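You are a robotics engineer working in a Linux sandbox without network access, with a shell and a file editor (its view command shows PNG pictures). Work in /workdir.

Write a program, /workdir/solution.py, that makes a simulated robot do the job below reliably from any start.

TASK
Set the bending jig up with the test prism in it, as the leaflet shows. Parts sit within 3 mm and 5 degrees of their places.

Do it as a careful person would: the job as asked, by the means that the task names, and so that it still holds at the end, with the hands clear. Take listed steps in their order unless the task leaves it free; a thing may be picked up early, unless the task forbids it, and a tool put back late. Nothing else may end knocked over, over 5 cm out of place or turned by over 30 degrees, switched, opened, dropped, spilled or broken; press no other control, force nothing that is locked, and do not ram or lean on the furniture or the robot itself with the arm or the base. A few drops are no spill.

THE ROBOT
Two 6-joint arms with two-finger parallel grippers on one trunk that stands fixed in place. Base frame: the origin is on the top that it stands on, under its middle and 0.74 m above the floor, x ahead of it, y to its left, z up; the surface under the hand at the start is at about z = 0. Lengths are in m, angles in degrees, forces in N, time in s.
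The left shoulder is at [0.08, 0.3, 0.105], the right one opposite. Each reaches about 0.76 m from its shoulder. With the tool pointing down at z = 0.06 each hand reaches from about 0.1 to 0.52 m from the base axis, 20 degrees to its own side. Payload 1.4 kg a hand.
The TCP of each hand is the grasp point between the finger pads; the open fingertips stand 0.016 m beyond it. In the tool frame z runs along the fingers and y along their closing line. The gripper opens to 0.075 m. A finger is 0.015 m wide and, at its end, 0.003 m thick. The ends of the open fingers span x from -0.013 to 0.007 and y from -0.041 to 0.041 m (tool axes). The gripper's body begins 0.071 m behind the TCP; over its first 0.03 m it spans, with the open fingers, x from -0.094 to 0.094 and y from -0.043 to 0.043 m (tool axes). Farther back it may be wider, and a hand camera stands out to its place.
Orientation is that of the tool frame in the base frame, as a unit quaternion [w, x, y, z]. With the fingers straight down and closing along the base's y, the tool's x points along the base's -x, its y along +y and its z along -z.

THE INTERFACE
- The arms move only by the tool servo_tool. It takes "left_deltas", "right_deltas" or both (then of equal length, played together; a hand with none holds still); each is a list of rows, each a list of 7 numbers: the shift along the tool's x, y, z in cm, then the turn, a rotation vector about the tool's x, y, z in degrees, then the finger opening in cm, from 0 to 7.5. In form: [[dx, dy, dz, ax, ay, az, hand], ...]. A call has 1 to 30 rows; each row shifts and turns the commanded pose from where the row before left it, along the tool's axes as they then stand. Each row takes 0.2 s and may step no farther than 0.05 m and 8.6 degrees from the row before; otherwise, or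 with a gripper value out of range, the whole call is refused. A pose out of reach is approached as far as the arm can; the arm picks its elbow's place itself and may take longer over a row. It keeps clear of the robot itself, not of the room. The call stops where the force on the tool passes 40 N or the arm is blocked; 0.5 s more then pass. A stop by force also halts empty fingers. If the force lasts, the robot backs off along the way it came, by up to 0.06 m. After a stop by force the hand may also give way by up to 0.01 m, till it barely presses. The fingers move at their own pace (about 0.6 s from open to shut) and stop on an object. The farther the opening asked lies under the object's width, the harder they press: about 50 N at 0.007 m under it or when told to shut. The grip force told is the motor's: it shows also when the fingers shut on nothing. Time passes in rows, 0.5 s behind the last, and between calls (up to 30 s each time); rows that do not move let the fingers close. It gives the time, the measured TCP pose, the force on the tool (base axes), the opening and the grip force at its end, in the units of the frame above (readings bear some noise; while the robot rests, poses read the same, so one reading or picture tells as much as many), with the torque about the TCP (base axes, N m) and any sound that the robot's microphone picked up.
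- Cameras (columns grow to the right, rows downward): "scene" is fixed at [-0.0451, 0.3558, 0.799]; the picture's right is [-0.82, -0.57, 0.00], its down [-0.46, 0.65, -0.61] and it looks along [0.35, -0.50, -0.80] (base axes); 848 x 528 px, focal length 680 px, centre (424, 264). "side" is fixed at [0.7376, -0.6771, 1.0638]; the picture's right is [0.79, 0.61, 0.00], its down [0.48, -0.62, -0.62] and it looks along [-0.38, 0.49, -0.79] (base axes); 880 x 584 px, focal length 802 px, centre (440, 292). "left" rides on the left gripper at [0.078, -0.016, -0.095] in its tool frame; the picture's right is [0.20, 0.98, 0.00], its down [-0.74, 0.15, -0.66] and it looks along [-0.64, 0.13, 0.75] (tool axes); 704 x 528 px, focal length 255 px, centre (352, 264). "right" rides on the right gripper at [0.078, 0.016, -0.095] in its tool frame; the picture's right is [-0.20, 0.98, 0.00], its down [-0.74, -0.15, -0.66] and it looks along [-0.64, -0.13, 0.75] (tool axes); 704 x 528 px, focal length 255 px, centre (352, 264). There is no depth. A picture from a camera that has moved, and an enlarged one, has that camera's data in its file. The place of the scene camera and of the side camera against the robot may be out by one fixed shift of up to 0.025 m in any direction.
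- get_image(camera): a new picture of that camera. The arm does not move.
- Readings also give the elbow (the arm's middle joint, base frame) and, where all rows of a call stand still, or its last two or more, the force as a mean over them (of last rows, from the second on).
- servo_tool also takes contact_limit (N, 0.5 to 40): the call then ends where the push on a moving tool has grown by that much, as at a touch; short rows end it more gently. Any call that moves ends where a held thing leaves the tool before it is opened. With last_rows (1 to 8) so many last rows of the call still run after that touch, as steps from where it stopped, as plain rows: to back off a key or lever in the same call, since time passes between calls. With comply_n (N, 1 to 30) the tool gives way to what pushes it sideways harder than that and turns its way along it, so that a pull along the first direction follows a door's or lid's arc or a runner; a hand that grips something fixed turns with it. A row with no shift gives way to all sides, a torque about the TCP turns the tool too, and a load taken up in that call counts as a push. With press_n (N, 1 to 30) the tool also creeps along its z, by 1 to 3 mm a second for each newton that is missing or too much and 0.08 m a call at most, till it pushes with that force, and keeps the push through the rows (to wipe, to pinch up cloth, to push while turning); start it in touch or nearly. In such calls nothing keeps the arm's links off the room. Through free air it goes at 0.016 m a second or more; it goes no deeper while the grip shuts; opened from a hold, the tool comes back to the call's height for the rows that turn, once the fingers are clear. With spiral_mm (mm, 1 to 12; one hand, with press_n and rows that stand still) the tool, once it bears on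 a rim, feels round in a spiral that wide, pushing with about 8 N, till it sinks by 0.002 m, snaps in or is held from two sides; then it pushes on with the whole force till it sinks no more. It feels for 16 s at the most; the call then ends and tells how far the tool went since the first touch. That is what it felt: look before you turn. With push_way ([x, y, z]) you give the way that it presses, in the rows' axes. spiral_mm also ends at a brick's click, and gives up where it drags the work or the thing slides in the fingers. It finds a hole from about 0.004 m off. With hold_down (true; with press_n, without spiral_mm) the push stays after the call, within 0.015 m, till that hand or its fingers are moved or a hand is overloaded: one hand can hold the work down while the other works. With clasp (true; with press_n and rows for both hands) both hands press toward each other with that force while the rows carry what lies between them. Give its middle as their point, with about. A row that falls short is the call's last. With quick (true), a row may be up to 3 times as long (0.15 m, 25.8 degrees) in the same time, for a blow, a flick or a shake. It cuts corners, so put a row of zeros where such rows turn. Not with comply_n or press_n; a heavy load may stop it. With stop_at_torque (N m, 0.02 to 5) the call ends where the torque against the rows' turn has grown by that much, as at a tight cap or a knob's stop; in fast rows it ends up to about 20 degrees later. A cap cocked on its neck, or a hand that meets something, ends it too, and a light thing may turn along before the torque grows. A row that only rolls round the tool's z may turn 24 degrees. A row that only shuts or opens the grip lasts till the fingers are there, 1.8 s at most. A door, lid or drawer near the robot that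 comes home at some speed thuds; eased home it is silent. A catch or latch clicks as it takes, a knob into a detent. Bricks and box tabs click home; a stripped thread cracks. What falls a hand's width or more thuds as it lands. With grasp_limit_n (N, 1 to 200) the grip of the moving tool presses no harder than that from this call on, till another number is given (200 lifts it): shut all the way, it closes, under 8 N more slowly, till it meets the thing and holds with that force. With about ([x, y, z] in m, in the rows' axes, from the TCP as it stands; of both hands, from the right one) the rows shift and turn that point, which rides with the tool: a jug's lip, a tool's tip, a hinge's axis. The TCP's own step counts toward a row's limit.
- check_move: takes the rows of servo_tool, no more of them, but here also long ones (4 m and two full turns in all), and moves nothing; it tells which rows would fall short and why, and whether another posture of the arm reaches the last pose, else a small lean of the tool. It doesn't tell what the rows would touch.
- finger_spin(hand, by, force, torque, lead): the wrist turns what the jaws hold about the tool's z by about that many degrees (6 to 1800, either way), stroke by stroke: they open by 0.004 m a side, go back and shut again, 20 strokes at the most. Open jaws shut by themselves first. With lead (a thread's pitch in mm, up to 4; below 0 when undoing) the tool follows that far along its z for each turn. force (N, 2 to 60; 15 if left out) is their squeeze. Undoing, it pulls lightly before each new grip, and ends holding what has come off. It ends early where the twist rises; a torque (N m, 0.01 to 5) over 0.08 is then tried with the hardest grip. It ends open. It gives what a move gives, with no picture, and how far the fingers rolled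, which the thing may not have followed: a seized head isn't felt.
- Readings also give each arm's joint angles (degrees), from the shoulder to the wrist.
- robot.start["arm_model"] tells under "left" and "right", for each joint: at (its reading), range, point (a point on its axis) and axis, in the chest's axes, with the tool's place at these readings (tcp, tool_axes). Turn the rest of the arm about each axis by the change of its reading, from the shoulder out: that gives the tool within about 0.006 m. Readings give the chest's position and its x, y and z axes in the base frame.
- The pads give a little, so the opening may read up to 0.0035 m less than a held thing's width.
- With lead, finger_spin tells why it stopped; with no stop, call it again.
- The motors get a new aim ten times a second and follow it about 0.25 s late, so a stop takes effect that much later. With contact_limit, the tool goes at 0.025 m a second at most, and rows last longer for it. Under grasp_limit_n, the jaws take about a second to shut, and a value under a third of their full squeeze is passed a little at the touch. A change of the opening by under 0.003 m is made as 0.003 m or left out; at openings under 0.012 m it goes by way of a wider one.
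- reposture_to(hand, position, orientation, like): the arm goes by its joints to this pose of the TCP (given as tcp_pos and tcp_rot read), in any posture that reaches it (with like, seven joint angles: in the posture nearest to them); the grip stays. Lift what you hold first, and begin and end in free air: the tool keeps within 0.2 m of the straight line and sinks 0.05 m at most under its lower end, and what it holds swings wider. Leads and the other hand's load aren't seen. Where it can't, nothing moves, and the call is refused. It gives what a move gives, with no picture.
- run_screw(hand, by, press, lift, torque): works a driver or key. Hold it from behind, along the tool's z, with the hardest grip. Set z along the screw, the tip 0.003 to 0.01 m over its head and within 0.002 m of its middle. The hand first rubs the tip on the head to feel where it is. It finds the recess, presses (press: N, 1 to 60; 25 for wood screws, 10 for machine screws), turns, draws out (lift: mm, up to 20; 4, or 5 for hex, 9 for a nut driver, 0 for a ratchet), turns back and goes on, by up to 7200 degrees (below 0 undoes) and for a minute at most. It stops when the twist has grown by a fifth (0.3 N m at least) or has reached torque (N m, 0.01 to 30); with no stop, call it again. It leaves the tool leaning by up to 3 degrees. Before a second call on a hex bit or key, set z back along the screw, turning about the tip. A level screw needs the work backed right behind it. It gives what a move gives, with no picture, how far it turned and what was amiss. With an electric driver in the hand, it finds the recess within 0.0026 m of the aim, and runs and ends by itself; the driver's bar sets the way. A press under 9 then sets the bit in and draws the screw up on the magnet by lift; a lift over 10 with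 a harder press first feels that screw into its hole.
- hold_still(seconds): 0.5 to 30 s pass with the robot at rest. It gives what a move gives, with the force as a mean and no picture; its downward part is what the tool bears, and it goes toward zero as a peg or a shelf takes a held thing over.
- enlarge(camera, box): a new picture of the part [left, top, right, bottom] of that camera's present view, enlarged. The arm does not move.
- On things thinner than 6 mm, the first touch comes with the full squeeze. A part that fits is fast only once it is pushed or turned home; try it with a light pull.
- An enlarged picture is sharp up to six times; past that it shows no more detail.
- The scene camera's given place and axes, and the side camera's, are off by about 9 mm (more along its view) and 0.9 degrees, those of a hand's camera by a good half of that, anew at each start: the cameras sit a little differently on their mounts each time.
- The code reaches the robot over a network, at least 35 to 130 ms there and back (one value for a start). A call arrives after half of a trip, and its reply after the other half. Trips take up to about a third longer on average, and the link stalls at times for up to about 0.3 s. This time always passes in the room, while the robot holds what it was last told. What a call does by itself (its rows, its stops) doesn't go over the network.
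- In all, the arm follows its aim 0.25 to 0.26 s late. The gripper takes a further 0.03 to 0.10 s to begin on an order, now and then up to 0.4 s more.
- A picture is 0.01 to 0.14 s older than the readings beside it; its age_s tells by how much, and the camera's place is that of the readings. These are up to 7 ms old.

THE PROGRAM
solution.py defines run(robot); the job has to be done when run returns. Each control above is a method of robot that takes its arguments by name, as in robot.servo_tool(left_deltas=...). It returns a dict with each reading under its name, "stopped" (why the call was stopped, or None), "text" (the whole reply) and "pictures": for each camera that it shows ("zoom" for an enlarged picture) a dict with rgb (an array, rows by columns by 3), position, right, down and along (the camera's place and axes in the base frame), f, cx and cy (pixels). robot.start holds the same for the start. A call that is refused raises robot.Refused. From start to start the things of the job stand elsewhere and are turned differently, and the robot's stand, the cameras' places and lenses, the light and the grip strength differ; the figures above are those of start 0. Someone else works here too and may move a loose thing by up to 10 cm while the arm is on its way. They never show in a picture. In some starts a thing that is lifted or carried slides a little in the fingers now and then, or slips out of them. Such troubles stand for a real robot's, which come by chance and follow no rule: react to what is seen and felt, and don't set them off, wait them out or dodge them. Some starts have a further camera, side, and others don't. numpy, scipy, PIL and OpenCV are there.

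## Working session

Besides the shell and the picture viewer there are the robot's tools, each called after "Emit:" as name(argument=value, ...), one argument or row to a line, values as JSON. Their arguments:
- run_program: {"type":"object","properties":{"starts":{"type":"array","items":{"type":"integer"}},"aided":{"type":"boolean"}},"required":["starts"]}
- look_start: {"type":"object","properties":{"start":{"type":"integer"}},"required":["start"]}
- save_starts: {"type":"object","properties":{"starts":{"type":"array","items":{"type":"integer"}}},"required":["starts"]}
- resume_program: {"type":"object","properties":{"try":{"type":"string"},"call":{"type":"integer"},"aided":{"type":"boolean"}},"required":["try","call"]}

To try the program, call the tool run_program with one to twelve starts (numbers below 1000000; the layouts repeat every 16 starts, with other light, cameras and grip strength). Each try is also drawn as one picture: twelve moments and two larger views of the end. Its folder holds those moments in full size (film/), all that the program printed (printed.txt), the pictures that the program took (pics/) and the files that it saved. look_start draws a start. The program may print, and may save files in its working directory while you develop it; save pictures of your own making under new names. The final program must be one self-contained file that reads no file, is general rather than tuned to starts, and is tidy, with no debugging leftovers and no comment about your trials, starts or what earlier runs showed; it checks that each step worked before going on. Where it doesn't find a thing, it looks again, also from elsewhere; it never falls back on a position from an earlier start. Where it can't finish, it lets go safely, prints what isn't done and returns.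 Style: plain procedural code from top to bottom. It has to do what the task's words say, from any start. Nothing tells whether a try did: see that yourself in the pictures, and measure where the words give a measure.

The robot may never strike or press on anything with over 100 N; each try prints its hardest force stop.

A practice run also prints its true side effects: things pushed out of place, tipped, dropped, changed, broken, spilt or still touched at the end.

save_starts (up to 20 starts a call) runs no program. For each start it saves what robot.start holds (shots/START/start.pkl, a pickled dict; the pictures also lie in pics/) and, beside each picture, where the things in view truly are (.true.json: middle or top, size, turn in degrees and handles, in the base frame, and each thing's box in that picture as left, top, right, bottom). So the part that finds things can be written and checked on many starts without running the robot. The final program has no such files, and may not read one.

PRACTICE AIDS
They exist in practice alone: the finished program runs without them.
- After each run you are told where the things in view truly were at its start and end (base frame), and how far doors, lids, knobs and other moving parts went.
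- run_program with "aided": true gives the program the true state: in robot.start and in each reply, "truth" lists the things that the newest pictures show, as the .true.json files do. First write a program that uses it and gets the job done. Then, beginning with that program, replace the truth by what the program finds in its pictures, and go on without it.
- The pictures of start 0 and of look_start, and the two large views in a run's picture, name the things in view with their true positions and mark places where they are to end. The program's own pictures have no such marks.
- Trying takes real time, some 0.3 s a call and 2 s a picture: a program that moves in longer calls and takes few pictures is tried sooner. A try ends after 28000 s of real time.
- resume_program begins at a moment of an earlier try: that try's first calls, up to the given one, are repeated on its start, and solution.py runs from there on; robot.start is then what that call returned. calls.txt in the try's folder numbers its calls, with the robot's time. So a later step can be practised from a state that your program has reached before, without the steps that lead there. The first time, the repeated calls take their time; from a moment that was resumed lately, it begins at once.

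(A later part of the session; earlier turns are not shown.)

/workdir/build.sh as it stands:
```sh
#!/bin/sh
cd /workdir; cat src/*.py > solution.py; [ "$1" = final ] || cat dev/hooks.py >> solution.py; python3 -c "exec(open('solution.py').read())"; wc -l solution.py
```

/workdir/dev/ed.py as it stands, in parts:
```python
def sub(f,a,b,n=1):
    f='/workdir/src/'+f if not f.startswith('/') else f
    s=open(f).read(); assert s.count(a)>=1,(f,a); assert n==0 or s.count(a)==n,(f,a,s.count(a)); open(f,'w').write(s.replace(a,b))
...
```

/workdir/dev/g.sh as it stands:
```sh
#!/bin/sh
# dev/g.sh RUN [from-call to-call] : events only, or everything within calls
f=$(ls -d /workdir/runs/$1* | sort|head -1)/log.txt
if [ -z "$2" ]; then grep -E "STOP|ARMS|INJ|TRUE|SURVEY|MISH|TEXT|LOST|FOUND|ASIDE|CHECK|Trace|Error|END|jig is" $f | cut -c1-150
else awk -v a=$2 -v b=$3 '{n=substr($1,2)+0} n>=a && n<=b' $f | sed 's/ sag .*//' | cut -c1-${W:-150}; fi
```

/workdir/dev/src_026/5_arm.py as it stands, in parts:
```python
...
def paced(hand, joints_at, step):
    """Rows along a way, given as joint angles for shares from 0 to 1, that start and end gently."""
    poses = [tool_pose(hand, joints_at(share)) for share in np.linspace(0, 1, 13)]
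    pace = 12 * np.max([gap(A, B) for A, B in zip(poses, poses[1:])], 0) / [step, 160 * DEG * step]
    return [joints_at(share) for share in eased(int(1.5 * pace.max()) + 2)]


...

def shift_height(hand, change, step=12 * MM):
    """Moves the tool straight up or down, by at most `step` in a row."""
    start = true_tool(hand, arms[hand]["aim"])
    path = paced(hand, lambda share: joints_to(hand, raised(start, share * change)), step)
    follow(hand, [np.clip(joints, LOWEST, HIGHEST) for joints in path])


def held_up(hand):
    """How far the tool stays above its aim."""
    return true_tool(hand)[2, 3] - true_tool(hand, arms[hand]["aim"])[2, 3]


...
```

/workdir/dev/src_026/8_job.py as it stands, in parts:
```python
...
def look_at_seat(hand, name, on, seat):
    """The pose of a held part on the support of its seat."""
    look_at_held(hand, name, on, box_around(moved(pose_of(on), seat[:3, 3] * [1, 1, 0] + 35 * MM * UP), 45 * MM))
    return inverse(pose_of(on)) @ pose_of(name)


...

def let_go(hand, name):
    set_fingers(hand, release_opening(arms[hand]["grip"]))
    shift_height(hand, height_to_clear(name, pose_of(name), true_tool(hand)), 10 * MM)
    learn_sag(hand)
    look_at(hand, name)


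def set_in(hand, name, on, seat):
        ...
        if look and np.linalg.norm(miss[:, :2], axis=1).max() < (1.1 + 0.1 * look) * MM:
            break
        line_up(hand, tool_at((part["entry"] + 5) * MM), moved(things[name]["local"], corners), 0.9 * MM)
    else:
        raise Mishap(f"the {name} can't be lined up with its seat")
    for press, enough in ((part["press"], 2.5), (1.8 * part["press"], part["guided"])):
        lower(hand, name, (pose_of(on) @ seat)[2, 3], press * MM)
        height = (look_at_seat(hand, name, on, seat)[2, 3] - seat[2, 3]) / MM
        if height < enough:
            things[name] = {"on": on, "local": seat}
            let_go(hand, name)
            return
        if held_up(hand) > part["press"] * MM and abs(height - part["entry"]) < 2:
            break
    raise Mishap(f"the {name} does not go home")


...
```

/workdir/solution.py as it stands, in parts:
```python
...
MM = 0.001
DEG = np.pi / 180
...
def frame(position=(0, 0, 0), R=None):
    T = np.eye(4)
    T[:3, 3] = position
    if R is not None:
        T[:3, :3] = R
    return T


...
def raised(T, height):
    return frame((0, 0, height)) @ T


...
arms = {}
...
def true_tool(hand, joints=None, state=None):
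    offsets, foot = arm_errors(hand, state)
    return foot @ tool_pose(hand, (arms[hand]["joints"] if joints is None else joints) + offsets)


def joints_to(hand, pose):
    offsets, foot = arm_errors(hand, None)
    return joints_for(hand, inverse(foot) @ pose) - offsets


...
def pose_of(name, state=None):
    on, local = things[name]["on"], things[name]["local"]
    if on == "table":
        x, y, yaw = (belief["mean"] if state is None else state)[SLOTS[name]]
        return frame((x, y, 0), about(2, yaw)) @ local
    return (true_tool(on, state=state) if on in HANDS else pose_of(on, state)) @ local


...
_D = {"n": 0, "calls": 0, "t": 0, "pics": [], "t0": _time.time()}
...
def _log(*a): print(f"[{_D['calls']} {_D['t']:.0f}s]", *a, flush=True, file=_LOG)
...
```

```bash
cd /workdir; cat src/1_geometry.py src/2_models.py src/4_belief.py
```

```text
"""Sets the bending jig up as its leaflet shows: rollers, prism, columns, crosshead, pressure pad.

Every part is found by fitting a model of its edges to the pictures. The hand cameras measure the
held part and its seat in the same picture, so the errors of the soft arms drop out.
"""
from functools import lru_cache
from itertools import chain, islice, product

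import cv2
import numpy as np
from scipy.spatial import ConvexHull
from scipy.spatial.transform import Rotation

MM = 0.001
DEG = np.pi / 180
HANDS = ("left", "right")
UP = np.array([0.0, 0.0, 1.0])


# ---------------------------------------------------------------- frames

def turn(vector):
    return cv2.Rodrigues(np.array(vector, float))[0]


def turn_vector(R):
    return Rotation.from_matrix(R).as_rotvec()


def about(axis, angle):
    """Rotation about the x, y or z axis (0, 1, 2), in radians."""
    i, j = (axis + 1) % 3, (axis + 2) % 3
    R = np.eye(3)
    R[i, i] = R[j, j] = np.cos(angle)
    R[j, i] = np.sin(angle)
    R[i, j] = -R[j, i]
    return R


def frame(position=(0, 0, 0), R=None):
    T = np.eye(4)
    T[:3, 3] = position
    if R is not None:
        T[:3, :3] = R
    return T


def shifted(x, y, z):
    """A shift given in mm."""
    return frame((x * MM, y * MM, z * MM))


def spun(axis, degrees):
    return frame(R=about(axis, degrees * DEG))


def inverse(T):
    return frame(-T[:3, :3].T @ T[:3, 3], T[:3, :3].T)


def moved(T, points):
    return np.asarray(points) @ T[:3, :3].T + T[:3, 3]


def raised(T, height):
    return frame((0, 0, height)) @ T


def blend(A, B, share):
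    R = A[:3, :3] @ turn(share * turn_vector(A[:3, :3].T @ B[:3, :3]))
    return frame(A[:3, 3] + share * (B[:3, 3] - A[:3, 3]), R)


def gap(A, B):
    """Distance and angle between two poses."""
    return np.linalg.norm(A[:3, 3] - B[:3, 3]), np.arccos(np.clip(((A[:3, :3] * B[:3, :3]).sum() - 1) / 2, -1, 1))


def twist(A, B, pivot):
    """The shift of a pivot and the turn that lead from pose A to pose B, along A's axes."""
    step = inverse(A) @ B
    return np.concatenate([moved(step, pivot) - pivot, turn_vector(step[:3, :3])])


def twisted(A, change, pivot):
    return A @ frame(pivot + change[:3], turn(change[3:])) @ frame(-pivot)


def unit(v):
    return v / max(np.linalg.norm(v), 1e-12)


# ---------------------------------------------------------------- arm kinematics
# Joints, alike for both arms: pan, shoulder, elbow, wrist pitch, wrist yaw, roll.

UPPER_ARM, FOREARM, WRIST_LINK, ELBOW_BEND = 0.264, 0.2522, 0.074, 13.76 * DEG
WRIST_TO_TCP = np.array([0.044, 0.0, 0.1663])
ROOT = {"left": np.array([0.06, 0.3, 0.105]), "right": np.array([0.06, -0.3, 0.105])}
LOWEST = np.array([-140, -80, 20, -86, -85, -116]) * DEG
HIGHEST = np.array([140, 112, 168, 86.5, 85, 116]) * DEG
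USUAL_JOINTS = np.array([0, 25, 75, 81, 0, 0]) * DEG
DOWN = np.diag([-1.0, 1.0, -1.0])


def tool_pose(hand, q):
    pan = about(2, q[0])
    slope = q[1] + q[2] - ELBOW_BEND
    out = 0.02 + UPPER_ARM * np.sin(q[1]) + FOREARM * np.sin(slope)
    up = UPPER_ARM * np.cos(q[1]) + FOREARM * np.cos(slope)
    link = pan @ about(1, q[1] + q[2] + q[3])
    R = link @ about(0, q[4]) @ about(2, q[5])
    return frame(ROOT[hand] + pan @ [out, 0, up] + link[:, 2] * WRIST_LINK + R @ WRIST_TO_TCP, R)


def joints_for(hand, T):
    """Joint angles for a tool pose; out of reach, the elbow's angle falls below its range."""
    w = T[:3, 3] - T[:3, :3] @ WRIST_TO_TCP - ROOT[hand]
    pan = np.arctan2(w[1], w[0])
    M = about(2, -pan) @ T[:3, :3]
    pitch = np.arctan2(M[0, 2], M[2, 2]) % (2 * np.pi)
    out = np.hypot(w[0], w[1]) - 0.02 - WRIST_LINK * np.sin(pitch)
    up = w[2] - WRIST_LINK * np.cos(pitch)
    cosine = (out ** 2 + up ** 2 - UPPER_ARM ** 2 - FOREARM ** 2) / (2 * UPPER_ARM * FOREARM)
    bend = np.arccos(min(max(cosine, -1), 1))
    shoulder = np.arctan2(out, up) - np.arctan2(FOREARM * np.sin(bend), UPPER_ARM + FOREARM * np.cos(bend))
    elbow = bend + ELBOW_BEND
    return np.array([pan, shoulder, elbow, pitch - shoulder - elbow,
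                     -np.arctan2(M[1, 2], np.hypot(M[0, 2], M[2, 2])), np.arctan2(M[1, 0], M[1, 1])])


def joint_room(q):
    return min((q - LOWEST).min(), (HIGHEST - q).min())


# ---------------------------------------------------------------- models (measures in mm)
# A model has edges and coloured spots to be matched with pictures, and convex solids that hide
# things and are in the way. Its riders are (model, pose) pairs that move with it.

# Lightness and blueness against the table's, each with its tolerance.
COLOURS = {"table": (-0.05, 0.2, 0.0, 0.07), "slate": (-0.45, 0.22, 0.22, 0.09), "grey": (-0.45, 0.22, 0.11, 0.08),
           "stone": (0.12, 0.16, -0.03, 0.06), "blue": (-0.35, 0.35, 0.85, 0.3), "brass": (-0.35, 0.4, -0.45, 0.22),
           "print": (-0.65, 0.3, 0.25, 0.2), "steel": (-0.25, 0.45, 0.06, 0.1)}


def convex(points):
    points = np.asarray(points, float)
    middle = (points.min(0) + points.max(0)) / 2
    return {"planes": np.unique(ConvexHull(points).equations.round(6), axis=0), "middle": middle,
            "radius": np.linalg.norm(points - middle, axis=1).max(), "corners": points}


def empty_model():
    return {"lines": [], "rings": [], "flanks": [], "solids": [], "spots": [], "colours": [], "riders": []}


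def rectangle(x0, x1, y0, y1, z):
    return [(x0, y0, z), (x1, y0, z), (x1, y1, z), (x0, y1, z)]


def circle(count):
    angles = np.arange(count) * 2 * np.pi / count
    return np.stack([np.cos(angles), np.sin(angles), 0 * angles], 1)


def add_loft(model, loops, faint=()):
    """A solid through some loops of corners; the faint loops give no edges."""
    loops = [np.array(loop, float) * MM for loop in loops]
    for k, loop in enumerate(loops):
        if k not in faint:
            model["lines"] += zip(loop, np.roll(loop, 1, axis=0))
    for lower, upper in zip(loops, loops[1:]):
        model["lines"] += zip(lower, upper)
    model["solids"].append(convex(np.vstack(loops)))


def add_box(model, x0, x1, y0, y1, z0, z1, faint=()):
    add_loft(model, [rectangle(x0, x1, y0, y1, z0), rectangle(x0, x1, y0, y1, z1)], faint)


def add_turned(model, x, y, profile, bore=None, faint=()):
    """A round solid from (radius, height) pairs, with the mouth of a bore in its top."""
    profile = np.array(profile, float) * MM
    foot = np.array([x, y, 0]) * MM
    model["rings"] += [(foot + z * UP, r) for k, (r, z) in enumerate(profile) if k not in faint]
    if bore:
        model["rings"].append((foot + profile[-1, 1] * UP, bore * MM))
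    model["flanks"] += [(foot, lower, upper) for lower, upper in zip(profile, profile[1:])]
    model["solids"].append(convex(np.vstack([foot + z * UP + r * circle(16) for r, z in profile])))


def add_hull(model, points):
    """A solid that gives no edges."""
    model["solids"].append(convex(np.array(points, float) * MM))


def add_spots(model, colour, points):
    for point in points:
        model["spots"].append(np.array(point, float) * MM)
        model["colours"].append(list(COLOURS).index(colour))


def along(a, b, step):
    """Points along a line, and its direction at each."""
    count = int(np.linalg.norm(b - a) / step + 0.45)
    return a + np.outer((np.arange(count) + 0.5) / max(count, 1), b - a), np.tile(unit(b - a), (count, 1))


def probes(solid, step):
    """A solid's corners, and points along its edges."""
    hull = ConvexHull(solid["corners"])
    points = [hull.points[hull.vertices]]
    for face, (corners, neighbours) in enumerate(zip(hull.simplices, hull.neighbors)):
        for k, other in enumerate(neighbours):
            if other > face and hull.equations[face, :3] @ hull.equations[other, :3] < 0.999:
                points.append(along(*hull.points[np.delete(corners, k)], step)[0])
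    return np.vstack(points)


def finished(model, step, probe_step=8):
    pieces = [(np.zeros((0, 3)),) * 2] + [along(a, b, step * MM) for a, b in model["lines"]]
    for centre, radius in model["rings"]:
        spokes = circle(int(9 * radius / (step * MM)))
        pieces.append((centre + radius * spokes, np.cross(UP, spokes)))
    solids = model["solids"]
    corners = np.vstack([solid["corners"] for solid in solids])
    model.update(points=np.vstack([p for p, _ in pieces]), tangents=np.vstack([t for _, t in pieces]),
                 spots=np.array(model["spots"]), colours=np.array(model["colours"]), step=step * MM,
                 corners=corners[ConvexHull(corners).vertices], low=corners.min(0), high=corners.max(0),
                 middle=(corners.min(0) + corners.max(0)) / 2, radius=np.linalg.norm(np.ptp(corners, axis=0)) / 2,
                 probes=np.vstack([probes(solid, probe_step * MM) for solid in solids]),
                 planes=np.vstack([solid["planes"] for solid in solids]),
                 first_planes=np.cumsum([0] + [len(solid["planes"]) for solid in solids[:-1]]))
    return model


def base_model():
    model = empty_model()
    add_box(model, -99.5, 99.5, -79.5, 79.5, 2.5, 17.5)
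    for s in (1, -1):
        add_turned(model, 0, 58 * s, [(13.95, 18), (13.95, 40)], bore=8.7)
        add_spots(model, "brass", 11.5 * circle(6) + (0, 58 * s, 40))
        add_turned(model, 86.5 * s, 0, [(5, 18), (5, 48.5), (1.5, 52)], faint=[0])
        x = 50 * s
        add_box(model, x - 3.9, x + 3.9, -33, 33, 18, 29.8, faint=[0])
        for t in (1, -1):
            add_loft(model, [rectangle(x - 14, x + 14, t * inner, t * 39, z)
                             for inner, z in ((33, 18), (33, 44.5), (35.5, 48))], faint=[1])
            for k in (1, -1):
                add_loft(model, [rectangle(x + k * side, x + k * 14, t * inner, t * 33, z)
                                 for side, inner, z in ((5.5, 21.5, 18), (5.5, 21.5, 44.5), (8, 24.5, 48))], faint=[1])
    add_spots(model, "slate", product((-88, -55, 55, 88), (-68, 68), [18]))
    add_spots(model, "slate", product((-88, 88), (-35, 35), [18]))
    return finished(model, 2)


def board_model():
    model = empty_model()
    add_box(model, -104.6, 104.6, -59.7, 59.7, 0.3, 7.6)
    for s in (1, -1):
        add_turned(model, -60, 35 * s, [(12.95, 8), (12.95, 32)], bore=8.5)
        for x in (20, 75):
            for k in (1, -1):
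                add_box(model, x + 6 * k, x + 8.9 * k, 23.1 * s, 28.9 * s, 8, 21.8)
    for x in (20, 75):
        add_hull(model, rectangle(x - 4, x + 4, -30, 30, 8) + rectangle(x - 4, x + 4, -30, 30, 16))
    add_spots(model, "grey", product((-95, -20, 47, 95), (-50, 0, 50), [8]))
    add_spots(model, "table", [*product((-70, 0, 70), (-78, 78), [0]), (-123, 0, 0), (123, 0, 0)])
    return finished(model, 2)


def rod_model(radius, length, chamfer):
    model = empty_model()
    half = length / 2
    add_turned(model, 0, 0, [(radius - chamfer, -half), (radius, chamfer - half),
                             (radius, half - chamfer), (radius - chamfer, half)])
    add_spots(model, "steel", [(0, 0, k * half / 4) for k in range(-3, 4)])
    return finished(model, 1.2, 15)


def prism_model():
    model = empty_model()
    add_box(model, -80, 80, -19.8, 19.8, -19.8, 19.8)
    add_spots(model, "stone", product((-70, -35, 0, 35, 70), (-10, 10), [20]))
    return finished(model, 2)


def crosshead_model():
    model = empty_model()
    add_box(model, -45.7, 45.7, -15.5, 15.5, 16, 31.8)
    add_turned(model, 0, 0, [(14.5, 32), (14.5, 39)], bore=11.1)
    for s in (1, -1):
        add_turned(model, 58 * s, 0, [(15.45, 0.1), (15.45, 32)], bore=7.25)
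        add_box(model, 34.2 * s, 41.9 * s, -15.6, 15.6, 0, 16, faint=[1])
    add_spots(model, "blue", [*product((-42, -28, 28, 42), (-9, 9), [30]), (-69, 0, 30), (69, 0, 30)])
    return finished(model, 1.5)


def pad_model():
    model = empty_model()
    add_turned(model, 0, 0, [(17, 8.5), (17, 19.5), (14.5, 22)])
    add_turned(model, 0, 0, [(8, 0), (9.2, 1.5), (9.2, 8.5)], faint=[1, 2])
    add_spots(model, "grey", 9 * circle(8) + (0, 0, 20))
    add_spots(model, "table", 36 * circle(8) + (0, 0, 12))
    return finished(model, 1)


def leaflet_model():
    model = empty_model()
    face = frame((0, -96.5, 4), about(0, 60 * DEG))
    add_loft(model, [moved(face, rectangle(-210, 210, 0, 300, z)) for z in (-4, 0)], faint=[0])
    add_loft(model, [moved(face, rectangle(107, 198, 27, 100, z)) for z in (-1, 0.1)], faint=[0])
    add_hull(model, rectangle(-210, 210, -90, 96, 0) + rectangle(-150, 150, 0, 40, 150))
    dark = [(118, 38), (185, 38), (118, 88), (185, 88), (-170, 183), (-130, 180), (25, 55), (75, 50)]
    blank = [(20, 282), (90, 282), (170, 282), (-150, 148), (-50, 146), (50, 120), (-130, 225), (50, 18)]
    add_spots(model, "print", moved(face, [(u, v, 0.2) for u, v in dark]))
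    add_spots(model, "stone", moved(face, [(u, v, 0.2) for u, v in blank]))
    return finished(model, 4, 20)


def stand_model():
    """The mast and the arms' feet."""
    model = empty_model()
    for x, y, radius, height in ((0, 0, 60, 110), (0, 0, 35, 500), (60, 300, 55, 170), (60, -300, 55, 170)):
        add_hull(model, np.vstack([radius * circle(10) + (x, y, z) for z in (0, height)]))
    return finished(model, 4, 25)


def add_fingers(model, opening):
    for s in (1, -1):
        front, back, outer, heel, knee = [(np.array(line) + [0, opening / 2, 0]) * [1, s, 1] for line in (
            [(7.1, 0.05, 15.5), (7.25, 0.05, 1.7), (7.2, 3.35, -52)],
            [(-3.8, 0.05, 15.5), (-16.3, 0.05, 1.7), (-31.5, 1.1, -15), (-46.7, 2.1, -32), (-55, 2.7, -41.5)],
            [(6.9, 2.8, 15.9), (7.1, 7.65, -11.7), (7, 23.7, -50)],
            [(7, 29, -62), (7, 4, -62), (7, 29, -72), (7, 4, -72), (-80, 4, -70), (-80, 25, -70)],
            [(7.2, 0.9, -11.7), (-28.5, 0.9, -11.7), (-28.5, 6, -11.7)])]
        for line in (front, back, outer, np.array([front[0], back[0]]), np.array([front[0], outer[0]])):
            model["lines"] += zip(line * MM, line[1:] * MM)
        add_hull(model, np.vstack([front[:2], back[:2], outer[:2], knee, back[0] + [0, 2.7 * s, 0]]))
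        add_hull(model, np.vstack([knee, outer[1:], front[2], back[2:], heel]))


@lru_cache(64)
def finger_model(opening):
    """What a hand's camera sees of that hand, in the tool frame."""
    model = empty_model()
    add_fingers(model, opening)
    add_hull(model, rectangle(-90, -2, -50, 50, -68) + rectangle(-90, -2, -50, 50, -150))
    return finished(model, 1, 50)


@lru_cache(64)
def hand_model(opening):
    """The room that fingers, body, camera and wrist take up, in the tool frame."""
    model = empty_model()
    add_fingers(model, opening)
    for s in (1, -1):
        inner, outer = s * (opening / 2 + 3), s * min(opening / 2 + 24, 45)
        add_hull(model, rectangle(-28, -27, inner, inner + 3 * s, -12)
                 + rectangle(-91, -27, inner, outer, -50) + rectangle(-94, -27, inner, outer, -71))
    add_hull(model, rectangle(-94, 76, -45, 45, -71) + rectangle(-94, 98, -48, 48, -95) + rectangle(-94, 98, -50, 50, -125))
    add_hull(model, np.vstack([95 * circle(8) + (-44, 0, z) for z in (-125, -215)]))
    return finished(model, 20, 10)


MODELS = {"base": base_model(), "board": board_model(), "roller": rod_model(5, 64, 0.8),
          "column": rod_model(7, 110, 2.1), "prism": prism_model(), "crosshead": crosshead_model(),
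          "pad": pad_model(), "leaflet": leaflet_model(), "stand": stand_model()}


# ---------------------------------------------------------------- what is known
# One Kalman filter holds the errors of both arms and of the fixed cameras, and the places of all
# things on the table. Other things ride on the board, on the base or in a hand.

ORDER = ("roller 1", "roller 2", "prism", "column 1", "column 2", "crosshead", "pad")
RODS = ("roller", "column")
FIXED_CAMERAS = ("scene", "side")
# An arm's errors: lasting and passing joint offsets, then the shift and the tilt of its foot.
ARM_DOUBT = np.concatenate([np.array([1, 1, 1, 2.6, 2.2, 2.6] + [0.2] * 6) * DEG, [25 * MM] * 3, [0.7 * DEG, 1.1 * DEG]])
TCP_DOUBT = 5 * MM
CAMERA_DOUBT = np.array([15 * MM] * 3 + [0.7 * DEG] * 3)
PLACE_DOUBT = np.array([40 * MM, 40 * MM, 20 * DEG])
MODEL_DOUBT = np.diag(np.array([0.3 * MM] * 3 + [0.2 * DEG] * 3) ** 2)
DOUBTS = {**dict.fromkeys(HANDS, ARM_DOUBT), **dict.fromkeys(FIXED_CAMERAS, CAMERA_DOUBT),
          **dict.fromkeys(("base", "board", "leaflet") + ORDER, PLACE_DOUBT)}
SLOTS = dict(zip(DOUBTS, np.split(np.arange(sum(map(len, DOUBTS.values()))), np.cumsum([*map(len, DOUBTS.values())]))))

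rig = {}
arms = {}
belief = {}
things = {}
last_places = {}
tried_poses = {}


class Mishap(Exception):
    """A step that did not work."""


def kind(name):
    return name.split()[0]


def model_of(name):
    return MODELS[kind(name)]


def arm_errors(hand, state):
    errors = (belief["mean"] if state is None else state)[SLOTS[hand]]
    foot = frame(ROOT[hand] + errors[12:15], turn([errors[15], errors[16], 0])) @ frame(-ROOT[hand])
    return errors[:6] + errors[6:12], foot


def true_tool(hand, joints=None, state=None):
    offsets, foot = arm_errors(hand, state)
    return foot @ tool_pose(hand, (arms[hand]["joints"] if joints is None else joints) + offsets)


def joints_to(hand, pose):
    offsets, foot = arm_errors(hand, None)
    return joints_for(hand, inverse(foot) @ pose) - offsets


def camera_pose(picture, state=None):
    camera = picture["camera"]
    if camera in HANDS:
        return true_tool(camera, picture["joints"], state) @ arms[camera]["mount"]
    return twisted(picture["given"], (belief["mean"] if state is None else state)[SLOTS[camera]], np.zeros(3))


def pose_of(name, state=None):
    on, local = things[name]["on"], things[name]["local"]
    if on == "table":
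        x, y, yaw = (belief["mean"] if state is None else state)[SLOTS[name]]
        return frame((x, y, 0), about(2, yaw)) @ local
    return (true_tool(on, state=state) if on in HANDS else pose_of(on, state)) @ local


def fade(slot, spread, kept=0.0):
    """Lets the filter forget all but a share of what it knows of some of its figures."""
    belief["mean"][slot] *= kept
    belief["doubt"][slot, :] *= kept
    belief["doubt"][:, slot] *= kept
    belief["doubt"][slot, slot] += (1 - kept ** 2) * spread ** 2


def put_on_table(name, pose, doubt=PLACE_DOUBT):
    things[name] = {"on": "table", "local": frame((0, 0, pose[2, 3]), pose[:3, :3])}
    fade(SLOTS[name], doubt)
    belief["mean"][SLOTS[name][:2]] = pose[:2, 3]


def slopes_of(pose_at, state, slots, pivot):
    """A pose that depends on the filter's figures, and the slopes of its twist by some of them."""
    pose, slopes = pose_at(state), np.zeros((6, len(state)))
    for k in slots:
        slopes[:, k] = twist(pose, pose_at(state + 1e-5 * (np.arange(len(state)) == k)), pivot) / 1e-5
    return pose, slopes


def start_belief():
    """At first it is only known that each TCP lies close to where it is read, however the hand is turned."""
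    spreads = np.concatenate(list(DOUBTS.values()))
    belief.update(mean=0 * spreads, doubt=np.diag(spreads ** 2))
    for hand in HANDS:
        slopes = slopes_of(lambda state: true_tool(hand, USUAL_JOINTS, state), belief["mean"], SLOTS[hand], np.zeros(3))[1][:3]
        shared = slopes @ belief["doubt"]
        belief["doubt"] -= shared.T @ np.linalg.solve(shared @ slopes.T + TCP_DOUBT ** 2 * np.eye(3), shared)


def expectation(name, picture, state):
    """The pose of a thing on the table in a camera's frame, its slopes by the filter's figures, and its doubt."""
    expected, slopes = slopes_of(lambda figures: inverse(camera_pose(picture, figures)) @ pose_of(name, figures),
                                 state, (*SLOTS[picture["camera"]], *SLOTS[name]), model_of(name)["middle"])
    return expected, slopes, slopes @ belief["doubt"] @ slopes.T + MODEL_DOUBT


def learn(name, picture, result):
    """Takes the fit of a thing on the table into the filter; a surprise makes the filter less sure.

    The leaflet is mostly seen in part only, so its fits count little and teach nothing about other things.
    """
    state, rough = belief["mean"], name == "leaflet"
    taught = np.isin(np.arange(len(state)), SLOTS[name]) | (not rough)
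    expected, slopes, doubt = expectation(name, picture, state)
    news = twist(expected, result["pose"], model_of(name)["middle"])
    surprise = np.clip(news @ np.linalg.solve(doubt + result["doubt"], news) / 14, 1, 4)
    widening = np.where(taught & slopes.any(0), np.sqrt(surprise), 1)
    belief["doubt"] = belief["doubt"] * np.outer(widening, widening)
    for _ in range(3):
        expected, slopes, doubt = expectation(name, picture, state)
        gain = taught[:, None] * (belief["doubt"] @ slopes.T @ np.linalg.inv(doubt))
        news = twist(expected, result["pose"], model_of(name)["middle"]) + slopes @ (state - belief["mean"])
        state = belief["mean"] + gain @ news
    left, noise = np.eye(len(state)) - gain @ slopes, result["doubt"] + MODEL_DOUBT * (400 if rough else 1)
    belief.update(mean=state, doubt=left @ belief["doubt"] @ left.T + gain @ noise @ gain.T)


def lose(name):
    last_places.setdefault(name, []).append(moved(pose_of(name), model_of(name)["middle"]))
    del things[name]


def obstacles(but=()):
    return [(MODELS["stand"], np.eye(4))] + [(model_of(name), pose_of(name)) for name in things if name not in but]


def is_fitted(name):
    return name in things and "fitted" in things[name]


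def held_by(hand):
    return [name for name in things if things[name]["on"] == hand]
```

```bash
cd /workdir; ls runs | tail -12; for d in runs/026_*; do echo == $d; grep -E "SEAT crosshead|CHECK xh|CHECK crosshead|CHECK pad" $d/log.txt | cut -c1-100; done; ls runs/026_start8
```

```text
024_start168
025_start168
026_start0
026_start1
026_start10
026_start13
026_start2
026_start3
026_start4
026_start5
026_start7
026_start8
== runs/026_start0
[157 347s]   SEAT crosshead [-1.9 -4.6 53.9] [-1.7  0.3  1. ]
[161 356s]   SEAT crosshead [-0.2  0.3 53.4] [0.4 0.  0. ]
[169 368s]   SEAT crosshead [-0.2 -0.1  0.6] [0.4 0.2 0.2]
[172 374s] CHECK crosshead [ 0.1 -0.7 -1.1] 0.1
[195 426s] CHECK xh [ 1.1  0.2 -0.1] [ 0.5 -0.3 -0.8]
[195 426s] CHECK pad [ 0.4 -0.6  0.6] 0.6
== runs/026_start1
[322 1058s]   SEAT crosshead [-2.5  2.7 60.2] [0.7 0.2 0.1]
[324 1062s]   SEAT crosshead [-0.3  0.9 53. ] [-0.   0.2  0. ]
[330 1072s]   SEAT crosshead [ 0.4 -0.3  0.1] [0.3 0.3 0. ]
[333 1077s] CHECK crosshead [ 0.2 -0.2  0.4] 0.1
[369 1152s] CHECK xh [ 1.6  0.2 -0.4] [ 0.6 -0.4 -1. ]
[369 1152s] CHECK pad [-0.7  0.8  0.6] 0.6
== runs/026_start10
[164 358s]   SEAT crosshead [-1.8  3.4 56.1] [1.2 0.  0.9]
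[167 364s]   SEAT crosshead [-0.2  0.3 54.5] [-0.5  0.  -0. ]
[173 374s]   SEAT crosshead [ 0.4 -0.3  0.2] [ 0.3  0.7 -0.1]
[176 379s] CHECK crosshead [0.6 0.5 0.6] 0.2
[198 421s] CHECK xh [ 1.7 -0.4  1.1] [0.8 0.1 0.5]
[198 421s] CHECK pad [0.6 0.9 0.7] 0.2
== runs/026_start13
[152 364s]   SEAT crosshead [-0.4 -3.4 55.4] [-0.7  0.4  0.4]
[155 371s]   SEAT crosshead [-0.2  0.5 54.2] [-0.   0.2  0.1]
[161 382s]   SEAT crosshead [-0.4 -0.3  0.1] [-0.4 -0.  -0. ]
[164 387s] CHECK crosshead [-0.4 -0.4 -0.2] 0.1
[186 444s] CHECK xh [-0.6 -0.3 -0. ] [-0.6  0.2 -0.2]
[186 444s] CHECK pad [-0.6 -0.   0.2] 0.3
== runs/026_start2
[162 367s]   SEAT crosshead [ 2.2  4.1 62. ] [ 0.9 -1.   0.3]
[164 371s]   SEAT crosshead [ 0.   0.3 51.9] [ 0.3 -0.1 -0.1]
[170 380s]   SEAT crosshead [0.5 0.8 0.1] [ 0.4  0.3 -0.2]
[173 386s] CHECK crosshead [0.2 1.3 0.2] 0.1
[194 428s] CHECK xh [ 1.1  0.2 -0.4] [ 0.3  0.3 -0.7]
[194 428s] CHECK pad [0.1 0.7 0.3] 0.5
== runs/026_start3
[193 428s]   SEAT crosshead [ 1.8 -4.3 61.3] [-0.9  0.   0.5]
[196 434s]   SEAT crosshead [ 0.3 -0.8 51.8] [ 0.  -0.2  0.2]
[205 447s]   SEAT crosshead [-0.9  0.3 -0.2] [ 0.4 -0.1 -0.1]
[208 452s] CHECK crosshead [-1.4  0.   0.1] 0.2
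[234 511s] CHECK xh [0.4 1.5 0. ] [-0.5  0.7 -0.4]
[234 511s] CHECK pad [ 1.  -0.9  0.4] 0.4
== runs/026_start4
[219 523s]   SEAT crosshead [-0.4  5.9 57. ] [ 1.1 -0.3  0. ]
[224 534s]   SEAT crosshead [ 0.4 -0.  53.4] [-0.2  0.2  0. ]
[230 544s]   SEAT crosshead [ 0.6 -0.6 -0.1] [ 0.9 -0.2 -0.1]
[233 550s] CHECK crosshead [ 0.5 -0.3 -0.3] 0.1
[257 600s] CHECK xh [ 1.  -1.4  0. ] [ 1.1 -0.1  0. ]
[257 600s] CHECK pad [ 1.1 -0.  -0. ] 0.8
== runs/026_start5
[152 348s]   SEAT crosshead [-0.4  2.4 57.8] [0.6 0.2 0.3]
[154 353s]   SEAT crosshead [ 0.1  0.8 52.2] [0.4 0.1 0.1]
[160 363s]   SEAT crosshead [1.  0.3 0.3] [ 0.5  0.3 -0.1]
[163 370s] CHECK crosshead [0.7 0.6 0.6] 0.3
[183 411s] CHECK xh [ 1.6 -0.2  0.8] [0.8 0.5 0.6]
[183 411s] CHECK pad [0.8 0.7 0.2] 1.0
== runs/026_start7
[159 379s]   SEAT crosshead [ 1.2  2.2 62.9] [-0.4 -0.2 -0.2]
[161 384s]   SEAT crosshead [-0.3  0.4 52.1] [ 0.2 -0.2 -0.1]
[167 393s]   SEAT crosshead [0.3 0.5 0.3] [ 0.4  0.  -0. ]
[170 399s] CHECK crosshead [ 0.1  0.4 -0. ] 0.1
[190 434s] CHECK xh [0.6 0.2 0.4] [0.4 0.6 0.3]
[190 434s] CHECK pad [0.4 0.2 0.1] 0.9
== runs/026_start8
[206 463s]   SEAT crosshead [-0.7 -4.  59.8] [-0.7 -0.  -0.2]
[210 472s]   SEAT crosshead [-0.6 -0.1 54.9] [0.3 0.2 0.3]
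[219 485s]   SEAT crosshead [-0.3  2.4 -0.2] [-0.  -0.1  0.2]
[222 490s] CHECK crosshead [-1.1  2.1  1.9] 0.5
[224 494s] CHECK crosshead [-1.3  1.4  1.3] 0.4
[250 556s] CHECK xh [ 0.6  3.2 -0.1] [-0.3  2.7 -0.8]
[250 556s] CHECK pad [ 0.4 -0.7  0.7] 0.6
calls.txt
data.pkl
film
film.png
log.txt
pics
printed.txt
solution.py
```

```bash
cd /workdir; dev/g.sh 026_start1
```

```text
[29 88s] SURVEY {'crosshead': [502, 254], 'prism': [355, 368], 'pad': [517, 315], 'leaflet': [695, -35], 'board': [435, -295], 'base': [343, -5]}
[29 88s] ARMS [ 0.2  0.1  0.4  1.4 -1.2 -0.2] [ 6. -6. -0.] [-0.5  0.3  0.3  1.6 -1.8  0. ] [ 9. -4. -1.]
[57 140s] CHECK roller 1 [0.6 0.5 0.3] 0.5
[78 186s] CHECK roller 2 [0.1 0.3 0.1] 2.3
[102 246s] CHECK prism [ 0.7  0.4 -0.2] 0.4
[126 301s] CHECK column 1 [ 0.5  0.1 -0. ] 0.4
[145 336s] CHECK column 2 [-0.4 -0.1  0.1] 0.1
[156 370s] STOPPED stopped in row 13 (left hand): the held thing left the tool; the commanded pose is now the measured one
[156 370s] MISHAP the left arm was stopped: stopped in row 13 (left hand): the held thing left the tool; the commanded pose is now the measured one
[156 370s] LOST crosshead [504. 255.  75.]
[159 372s] FOUND crosshead table [526. 258.  16.] z [0.99 0.11 0.  ] # 52
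[169 411s] STOPPED stopped in row 9 (left hand): the held thing left the tool; the commanded pose is now the measured one
[169 411s] MISHAP the left arm was stopped: stopped in row 9 (left hand): the held thing left the tool; the commanded pose is now the measured one
[169 411s] LOST crosshead [546. 260.  56.]
[172 412s] FOUND crosshead table [531. 261.  16.] z [0.99 0.12 0.  ] # 56
[172 412s] LOST crosshead [550. 263.  16.]
[172 412s] MISHAP no hand can take the crosshead where it seems to lie
[174 412s] FOUND crosshead table [531. 261.  16.] z [0.99 0.12 0.  ] # 58
[174 412s] LOST crosshead [551. 263.  16.]
[174 412s] MISHAP no hand can take the crosshead where it seems to lie
[205 548s] FOUND crosshead base [ 382. -150.   49.] z [ 0.92  0.39 -0.01] # 69
[210 576s] LOST crosshead [ 400. -142.   49.]
[210 576s] MISHAP the crosshead is not where it should be
[260 853s] MISHAP the crosshead can't be found
[268 894s] FOUND crosshead table [523. 258.  16.] z [0.99 0.13 0.  ] # 94
[278 923s] ASIDE crosshead [350. 225.  16.]
[304 999s] ASIDE crosshead [ 170. -135.    0.]
[305 1003s] STOPPED stopped in row 3 (right hand): the held thing left the tool; the commanded pose is now the measured one
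[305 1003s] MISHAP the right arm was stopped: stopped in row 3 (right hand): the held thing left the tool; the commanded pose is now the measured one
[305 1003s] LOST crosshead [336. 212.  88.]
[308 1005s] FOUND crosshead table [341. 206.   0.] z [0. 0. 1.] # 104
[333 1077s] CHECK crosshead [ 0.2 -0.2  0.4] 0.1
[336 1085s] LOST pad [518. 315.  11.]
[336 1085s] MISHAP the pad is not where it should be
[349 1100s] FOUND pad table [150.  77.   0.] z [0. 0. 1.] # 122
[369 1152s] CHECK xh [ 1.6  0.2 -0.4] [ 0.6 -0.4 -1. ]
[369 1152s] CHECK pad [-0.7  0.8  0.6] 0.6
[371 1164s] END real 1162 cpu 345 MB 261
```

```bash
cd /workdir; dev/g.sh 026_start8 204 226; grep -n -i -E "crosshead|pad|column" runs/026_start8/printed.txt | head
```

```text
[204 456s]   fit #66 right f490 crosshead s=0.87 sh=0.87 chi=1 [0.5 0.  3.5] [-0.1 -0.3  0. ]
[204 456s]   fit #66 right f490 crosshead s=0.87 sh=0.87 chi=0 [0.5 0.  3.5] [-0.1 -0.3  0. ]
[204 456s] PLAN crosshead ('right', 1.25, [45, 37, 69, 29, -10, -10], [12.0, -0.0, 22.0], 0)
[205 463s]   swing r z=164 err [-2.  -2.2 -0.9] 0.7 F [ 1.  1. -0.] w=31.8
[206 463s]   fit #67 right f404 base s=0.54 sh=0.17 chi=2 [ 0.5  1.1 -0.5] [ 0.  -0.2  0.1]
[206 463s]   cand #67 right base [(0.32, [463, 125, 0])]
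[206 463s]   fit #67 right f404 base s=0.57 sh=0.17 chi=0 [ 0.5  0.6 -0.6] [-1.  -0.3 -0.2]
[206 463s]   fit #67 right f404 crosshead s=0.85 sh=0.87 chi=0 [-0.1  0.   0.1] [-0.1 -0.1 -0.1]
[206 463s]   fit #67 right f404 crosshead s=0.85 sh=0.87 chi=0 [-0.1  0.   0.1] [-0.1 -0.1 -0.1]
[206 463s]   SEAT crosshead [-0.7 -4.  59.8] [-0.7 -0.  -0.2]
[207 468s]   swing r z=157 err [ 0.  -0.9 -6.6] 0.8 F [-11. -11.  -8.] w=31.8
[208 470s]   swing r z=157 err [ 0.4 -0.8 -0.5] 0.2 F [-4. -4. -3.] w=31.8
[209 472s]   swing r z=157 err [-0.5  0.1  1.9] 0.4 F [-1. -0. -1.] w=31.8
[210 472s]   fit #68 right f403 base s=0.54 sh=0.17 chi=0 [0.2 0.3 0. ] [-0.  -0.1  0. ]
[210 472s]   cand #68 right base [(0.17, [460, 137, 0]), (0.14, [460, 128, 0])]
[210 472s]   fit #68 right f403 base s=0.56 sh=0.17 chi=0 [ 0.1 -0.4 -0. ] [-1.1 -0.1 -0.2]
[210 472s]   fit #68 right f403 crosshead s=0.85 sh=0.87 chi=0 [ 0.1  0.  -0. ] [-0. -0.  0.]
[210 472s]   fit #68 right f403 crosshead s=0.85 sh=0.87 chi=0 [ 0.1  0.  -0. ] [-0. -0.  0.]
[210 472s]   SEAT crosshead [-0.6 -0.1 54.9] [0.3 0.2 0.3]
[211 476s]   shift r z=150 err [-0.4  0.3  0.9] 0.1 F [9. 9. 2.] w=31.8
[212 477s]   shift r z=142 err [-0.4  0.1 -1. ] 0.5 F [11. 10.  2.] w=31.8
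[213 479s]   shift r z=133 err [-0.2  0.5 -3.5] 0.8 F [ 5.  4. -1.] w=31.8
[214 480s]   shift r z=119 err [-0.3  1.1 -5. ] 0.7 F [ 7.  5. -1.] w=31.8
[215 482s]   shift r z=107 err [ 0.5  2.  -1. ] 0.3 F [8. 7. 2.] w=31.8
[216 483s]   shift r z=103 err [0.4 1.8 2.2] 0.3 F [6. 6. 1.] w=31.8
[217 484s]   shift r z=100 err [0.4 1.9 5.3] 0.3 F [5. 5. 2.] w=31.8
[218 485s]   shift r z=97 err [0.4 2.  7.6] 0.3 F [8. 7. 3.] w=31.8
[219 485s]   fit #69 right f404 base s=0.53 sh=0.34 chi=1 [ 0.5 -0.1  1.5] [ 0.1  0.1 -0.2]
[219 485s]   cand #69 right base [(0.34, [453, 121, 0])]
[219 485s]   fit #69 right f404 base s=0.55 sh=0.34 chi=1 [ 0.5 -0.4 -0.1] [-1.8  0.1 -0.2]
[219 485s]   fit #69 right f404 crosshead s=0.89 sh=0.58 chi=0 [-0.  0. -0.] [0.1 0.  0. ]
[219 485s]   fit #69 right f404 crosshead s=0.89 sh=0.58 chi=0 [-0.  0. -0.] [0.1 0.  0. ]
[219 485s]   SEAT crosshead [-0.3  2.4 -0.2] [-0.  -0.1  0.2]
[220 488s]   fingers right 43 42.8 0.2
[221 490s]   shift r z=132 err [ 7.   8.9 14.7] 3.6 F [ 0.  0. -3.] w=42.8
[222 490s]   rss 161 237
[222 490s]   fit #70 right f391 base s=0.44 sh=0.12 chi=1 [ 0.2  0.2 -1. ] [-0.1 -0.1  0.1]
[222 490s]   cand #70 right base []
[222 490s]   fit #70 right f391 base s=0.54 sh=0.12 chi=1 [-0.2 -0.7 -1.7] [-1.5  0.9  1.2]
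[222 490s]   fit #70 right f391 crosshead s=0.73 sh=0.79 chi=4 [1.9 1.1 1.9] [-0.1 -0.5 -0.3]
[222 490s] CHECK crosshead [-1.1  2.1  1.9] 0.5
[222 490s] PLAN crosshead ('right', 2.96, [45, 42, 56, 41, -9, -10], [45, 42, 56, 42, -9, -10], [12.0, 0.0, 25.0], 56)
[223 494s]   swing r z=155 err [0.3 0.6 9.1] 1.3 F [-8. -8. -4.] w=55.8
[224 494s]   fit #71 right f433 base s=0.51 sh=0.14 chi=1 [ 0.3 -0.9 -1.2] [-0.2 -0.1 -0.1]
[224 494s]   cand #71 right base [(0.34, [459, 121, 0]), (0.27, [468, 135, 0])]
[224 494s]   fit #71 right f433 base s=0.55 sh=0.14 chi=1 [ 0.2 -1.3 -1.5] [-1.2 -0.4 -0.3]
[224 494s]   fit #71 right f433 crosshead s=0.75 sh=0.81 chi=0 [-0.7  0.2 -0.6] [0.1 0.1 0.2]
[224 494s] CHECK crosshead [-1.3  1.4  1.3] 0.4
[224 494s] PLAN pad ('left', 0.5, [-2, 54, 49, 59, 0, 1], [-24, 29, 66, 68, -1, -2], [4.0, 0.0, 23.0], 58)
```

```bash
cd /workdir; cat dev/ed.py; cat > /tmp/e.py <<'EOF'
import sys; sys.path.insert(0, "dev")
from ed import *
sub("src/5_arm.py", '''def shift_height(hand, change, step=12 * MM):
    """Moves the tool straight up or down, by at most `step` in a row."""
    start = true_tool(hand, arms[hand]["aim"])
    path = paced(hand, lambda share: joints_to(hand, raised(start, share * change)), step)
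''', '''def shift_height(hand, change, step=12 * MM, aside=(0, 0)):
    """Moves the tool up or down, straight or a little aside, by at most `step` in a row."""
    start = true_tool(hand, arms[hand]["aim"])
    path = paced(hand, lambda share: joints_to(hand, frame(share * np.array([*aside, change])) @ start), step)
''')
sub("src/8_job.py", '''def let_go(hand, name):
''', '''def centre_crosshead(hand, seat):
    """Eases the held crosshead toward the middle of the play that its columns have."""
    for _ in range(3):
        goal = pose_of("base") @ seat
        aside = (goal - pose_of("crosshead"))[:2, 3]
        if np.linalg.norm(aside) < 1.3 * MM:
            return
        shift_height(hand, held_up(hand) + 6 * MM, 5 * MM, aside)
        lower(hand, "crosshead", goal[2, 3], 4 * MM)
        look_at_seat(hand, "crosshead", "base", seat)


def let_go(hand, name):
''')
sub("src/8_job.py", '''        if height < enough:
            things''', '''        if height < enough:
            if name == "crosshead":
                centre_crosshead(hand, seat)
            things''')
EOF
python3 /tmp/e.py; ./build.sh; cat > dev/push.py <<'EOF'


# ======== injected drift of the crosshead
_lower = lower
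def lower(hand, name, level, press):
    if name == "crosshead" and not _D.get("pushed") and level > 0.05:
        _D["pushed"] = True
        _lower(hand, name, level + 22 * MM, press)
        a = np.random.default_rng().uniform(0, 6.28)
        _log("INJECT aside", round(a / DEG))
        shift_height(hand, -6 * MM, 5 * MM, 3 * MM * np.array([np.cos(a), np.sin(a)]))
    _lower(hand, name, level, press)
EOF
cat dev/push.py >> solution.py
```

```text
def sub(f,a,b,n=1):
    f='/workdir/src/'+f if not f.startswith('/') else f
    s=open(f).read(); assert s.count(a)>=1,(f,a); assert n==0 or s.count(a)==n,(f,a,s.count(a)); open(f,'w').write(s.replace(a,b))
def between(f,a,b,new):
    f='/workdir/src/'+f
    s=open(f).read(); i=s.index(a); j=s.index(b,i+1) if b else len(s); open(f,'w').write(s[:i]+new+s[j:])
1945 solution.pyTraceback (most recent call last):
  File "/tmp/e.py", line 3, in <module>
    sub("src/5_arm.py", '''def shift_height(hand, change, step=12 * MM):
    ~~~^^^^^^^^^^^^^^^^^^^^^^^^^^^^^^^^^^^^^^^^^^^^^^^^^^^^^^^^^^^^^^^^^
        """Moves the tool straight up or down, by at most `step` in a row."""
        ^^^^^^^^^^^^^^^^^^^^^^^^^^^^^^^^^^^^^^^^^^^^^^^^^^^^^^^^^^^^^^^^^^^^^
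    ...<5 lines>...
        path = paced(hand, lambda share: joints_to(hand, frame(share * np.array([*aside, change])) @ start), step)
        ^^^^^^^^^^^^^^^^^^^^^^^^^^^^^^^^^^^^^^^^^^^^^^^^^^^^^^^^^^^^^^^^^^^^^^^^^^^^^^^^^^^^^^^^^^^^^^^^^^^^^^^^^^
    ''')
    ^^^^
  File "/workdir/dev/ed.py", line 3, in sub
    s=open(f).read(); assert s.count(a)>=1,(f,a); assert n==0 or s.count(a)==n,(f,a,s.count(a)); open(f,'w').write(s.replace(a,b))
      ~~~~^^^
FileNotFoundError: [Errno 2] No such file or directory: '/workdir/src/src/5_arm.py'
```

```bash
cd /workdir; sed -i 's#"src/#"#' /tmp/e.py; python3 /tmp/e.py; ./build.sh; cat dev/push.py >> solution.py; grep -n "centre_crosshead" solution.py; ls dev
```

```text
1959 solution.py
1709:def centre_crosshead(hand, seat):
1754:                centre_crosshead(hand, seat)
armcal.pkl
armcal.py
base.json
cal.py
calf.py
calmodels.py
drop.py
drop2.py
ed.py
fric.py
fric2.py
g.sh
hooks.py
inj.sh
k0.py
plan.py
push.py
reg.pkl
res.sh
resume.py
show.py
src_007
src_010
src_012
src_019
src_021
src_022
src_024
src_026
src_old
touch.py
tour.py
util.py
v0.py
```

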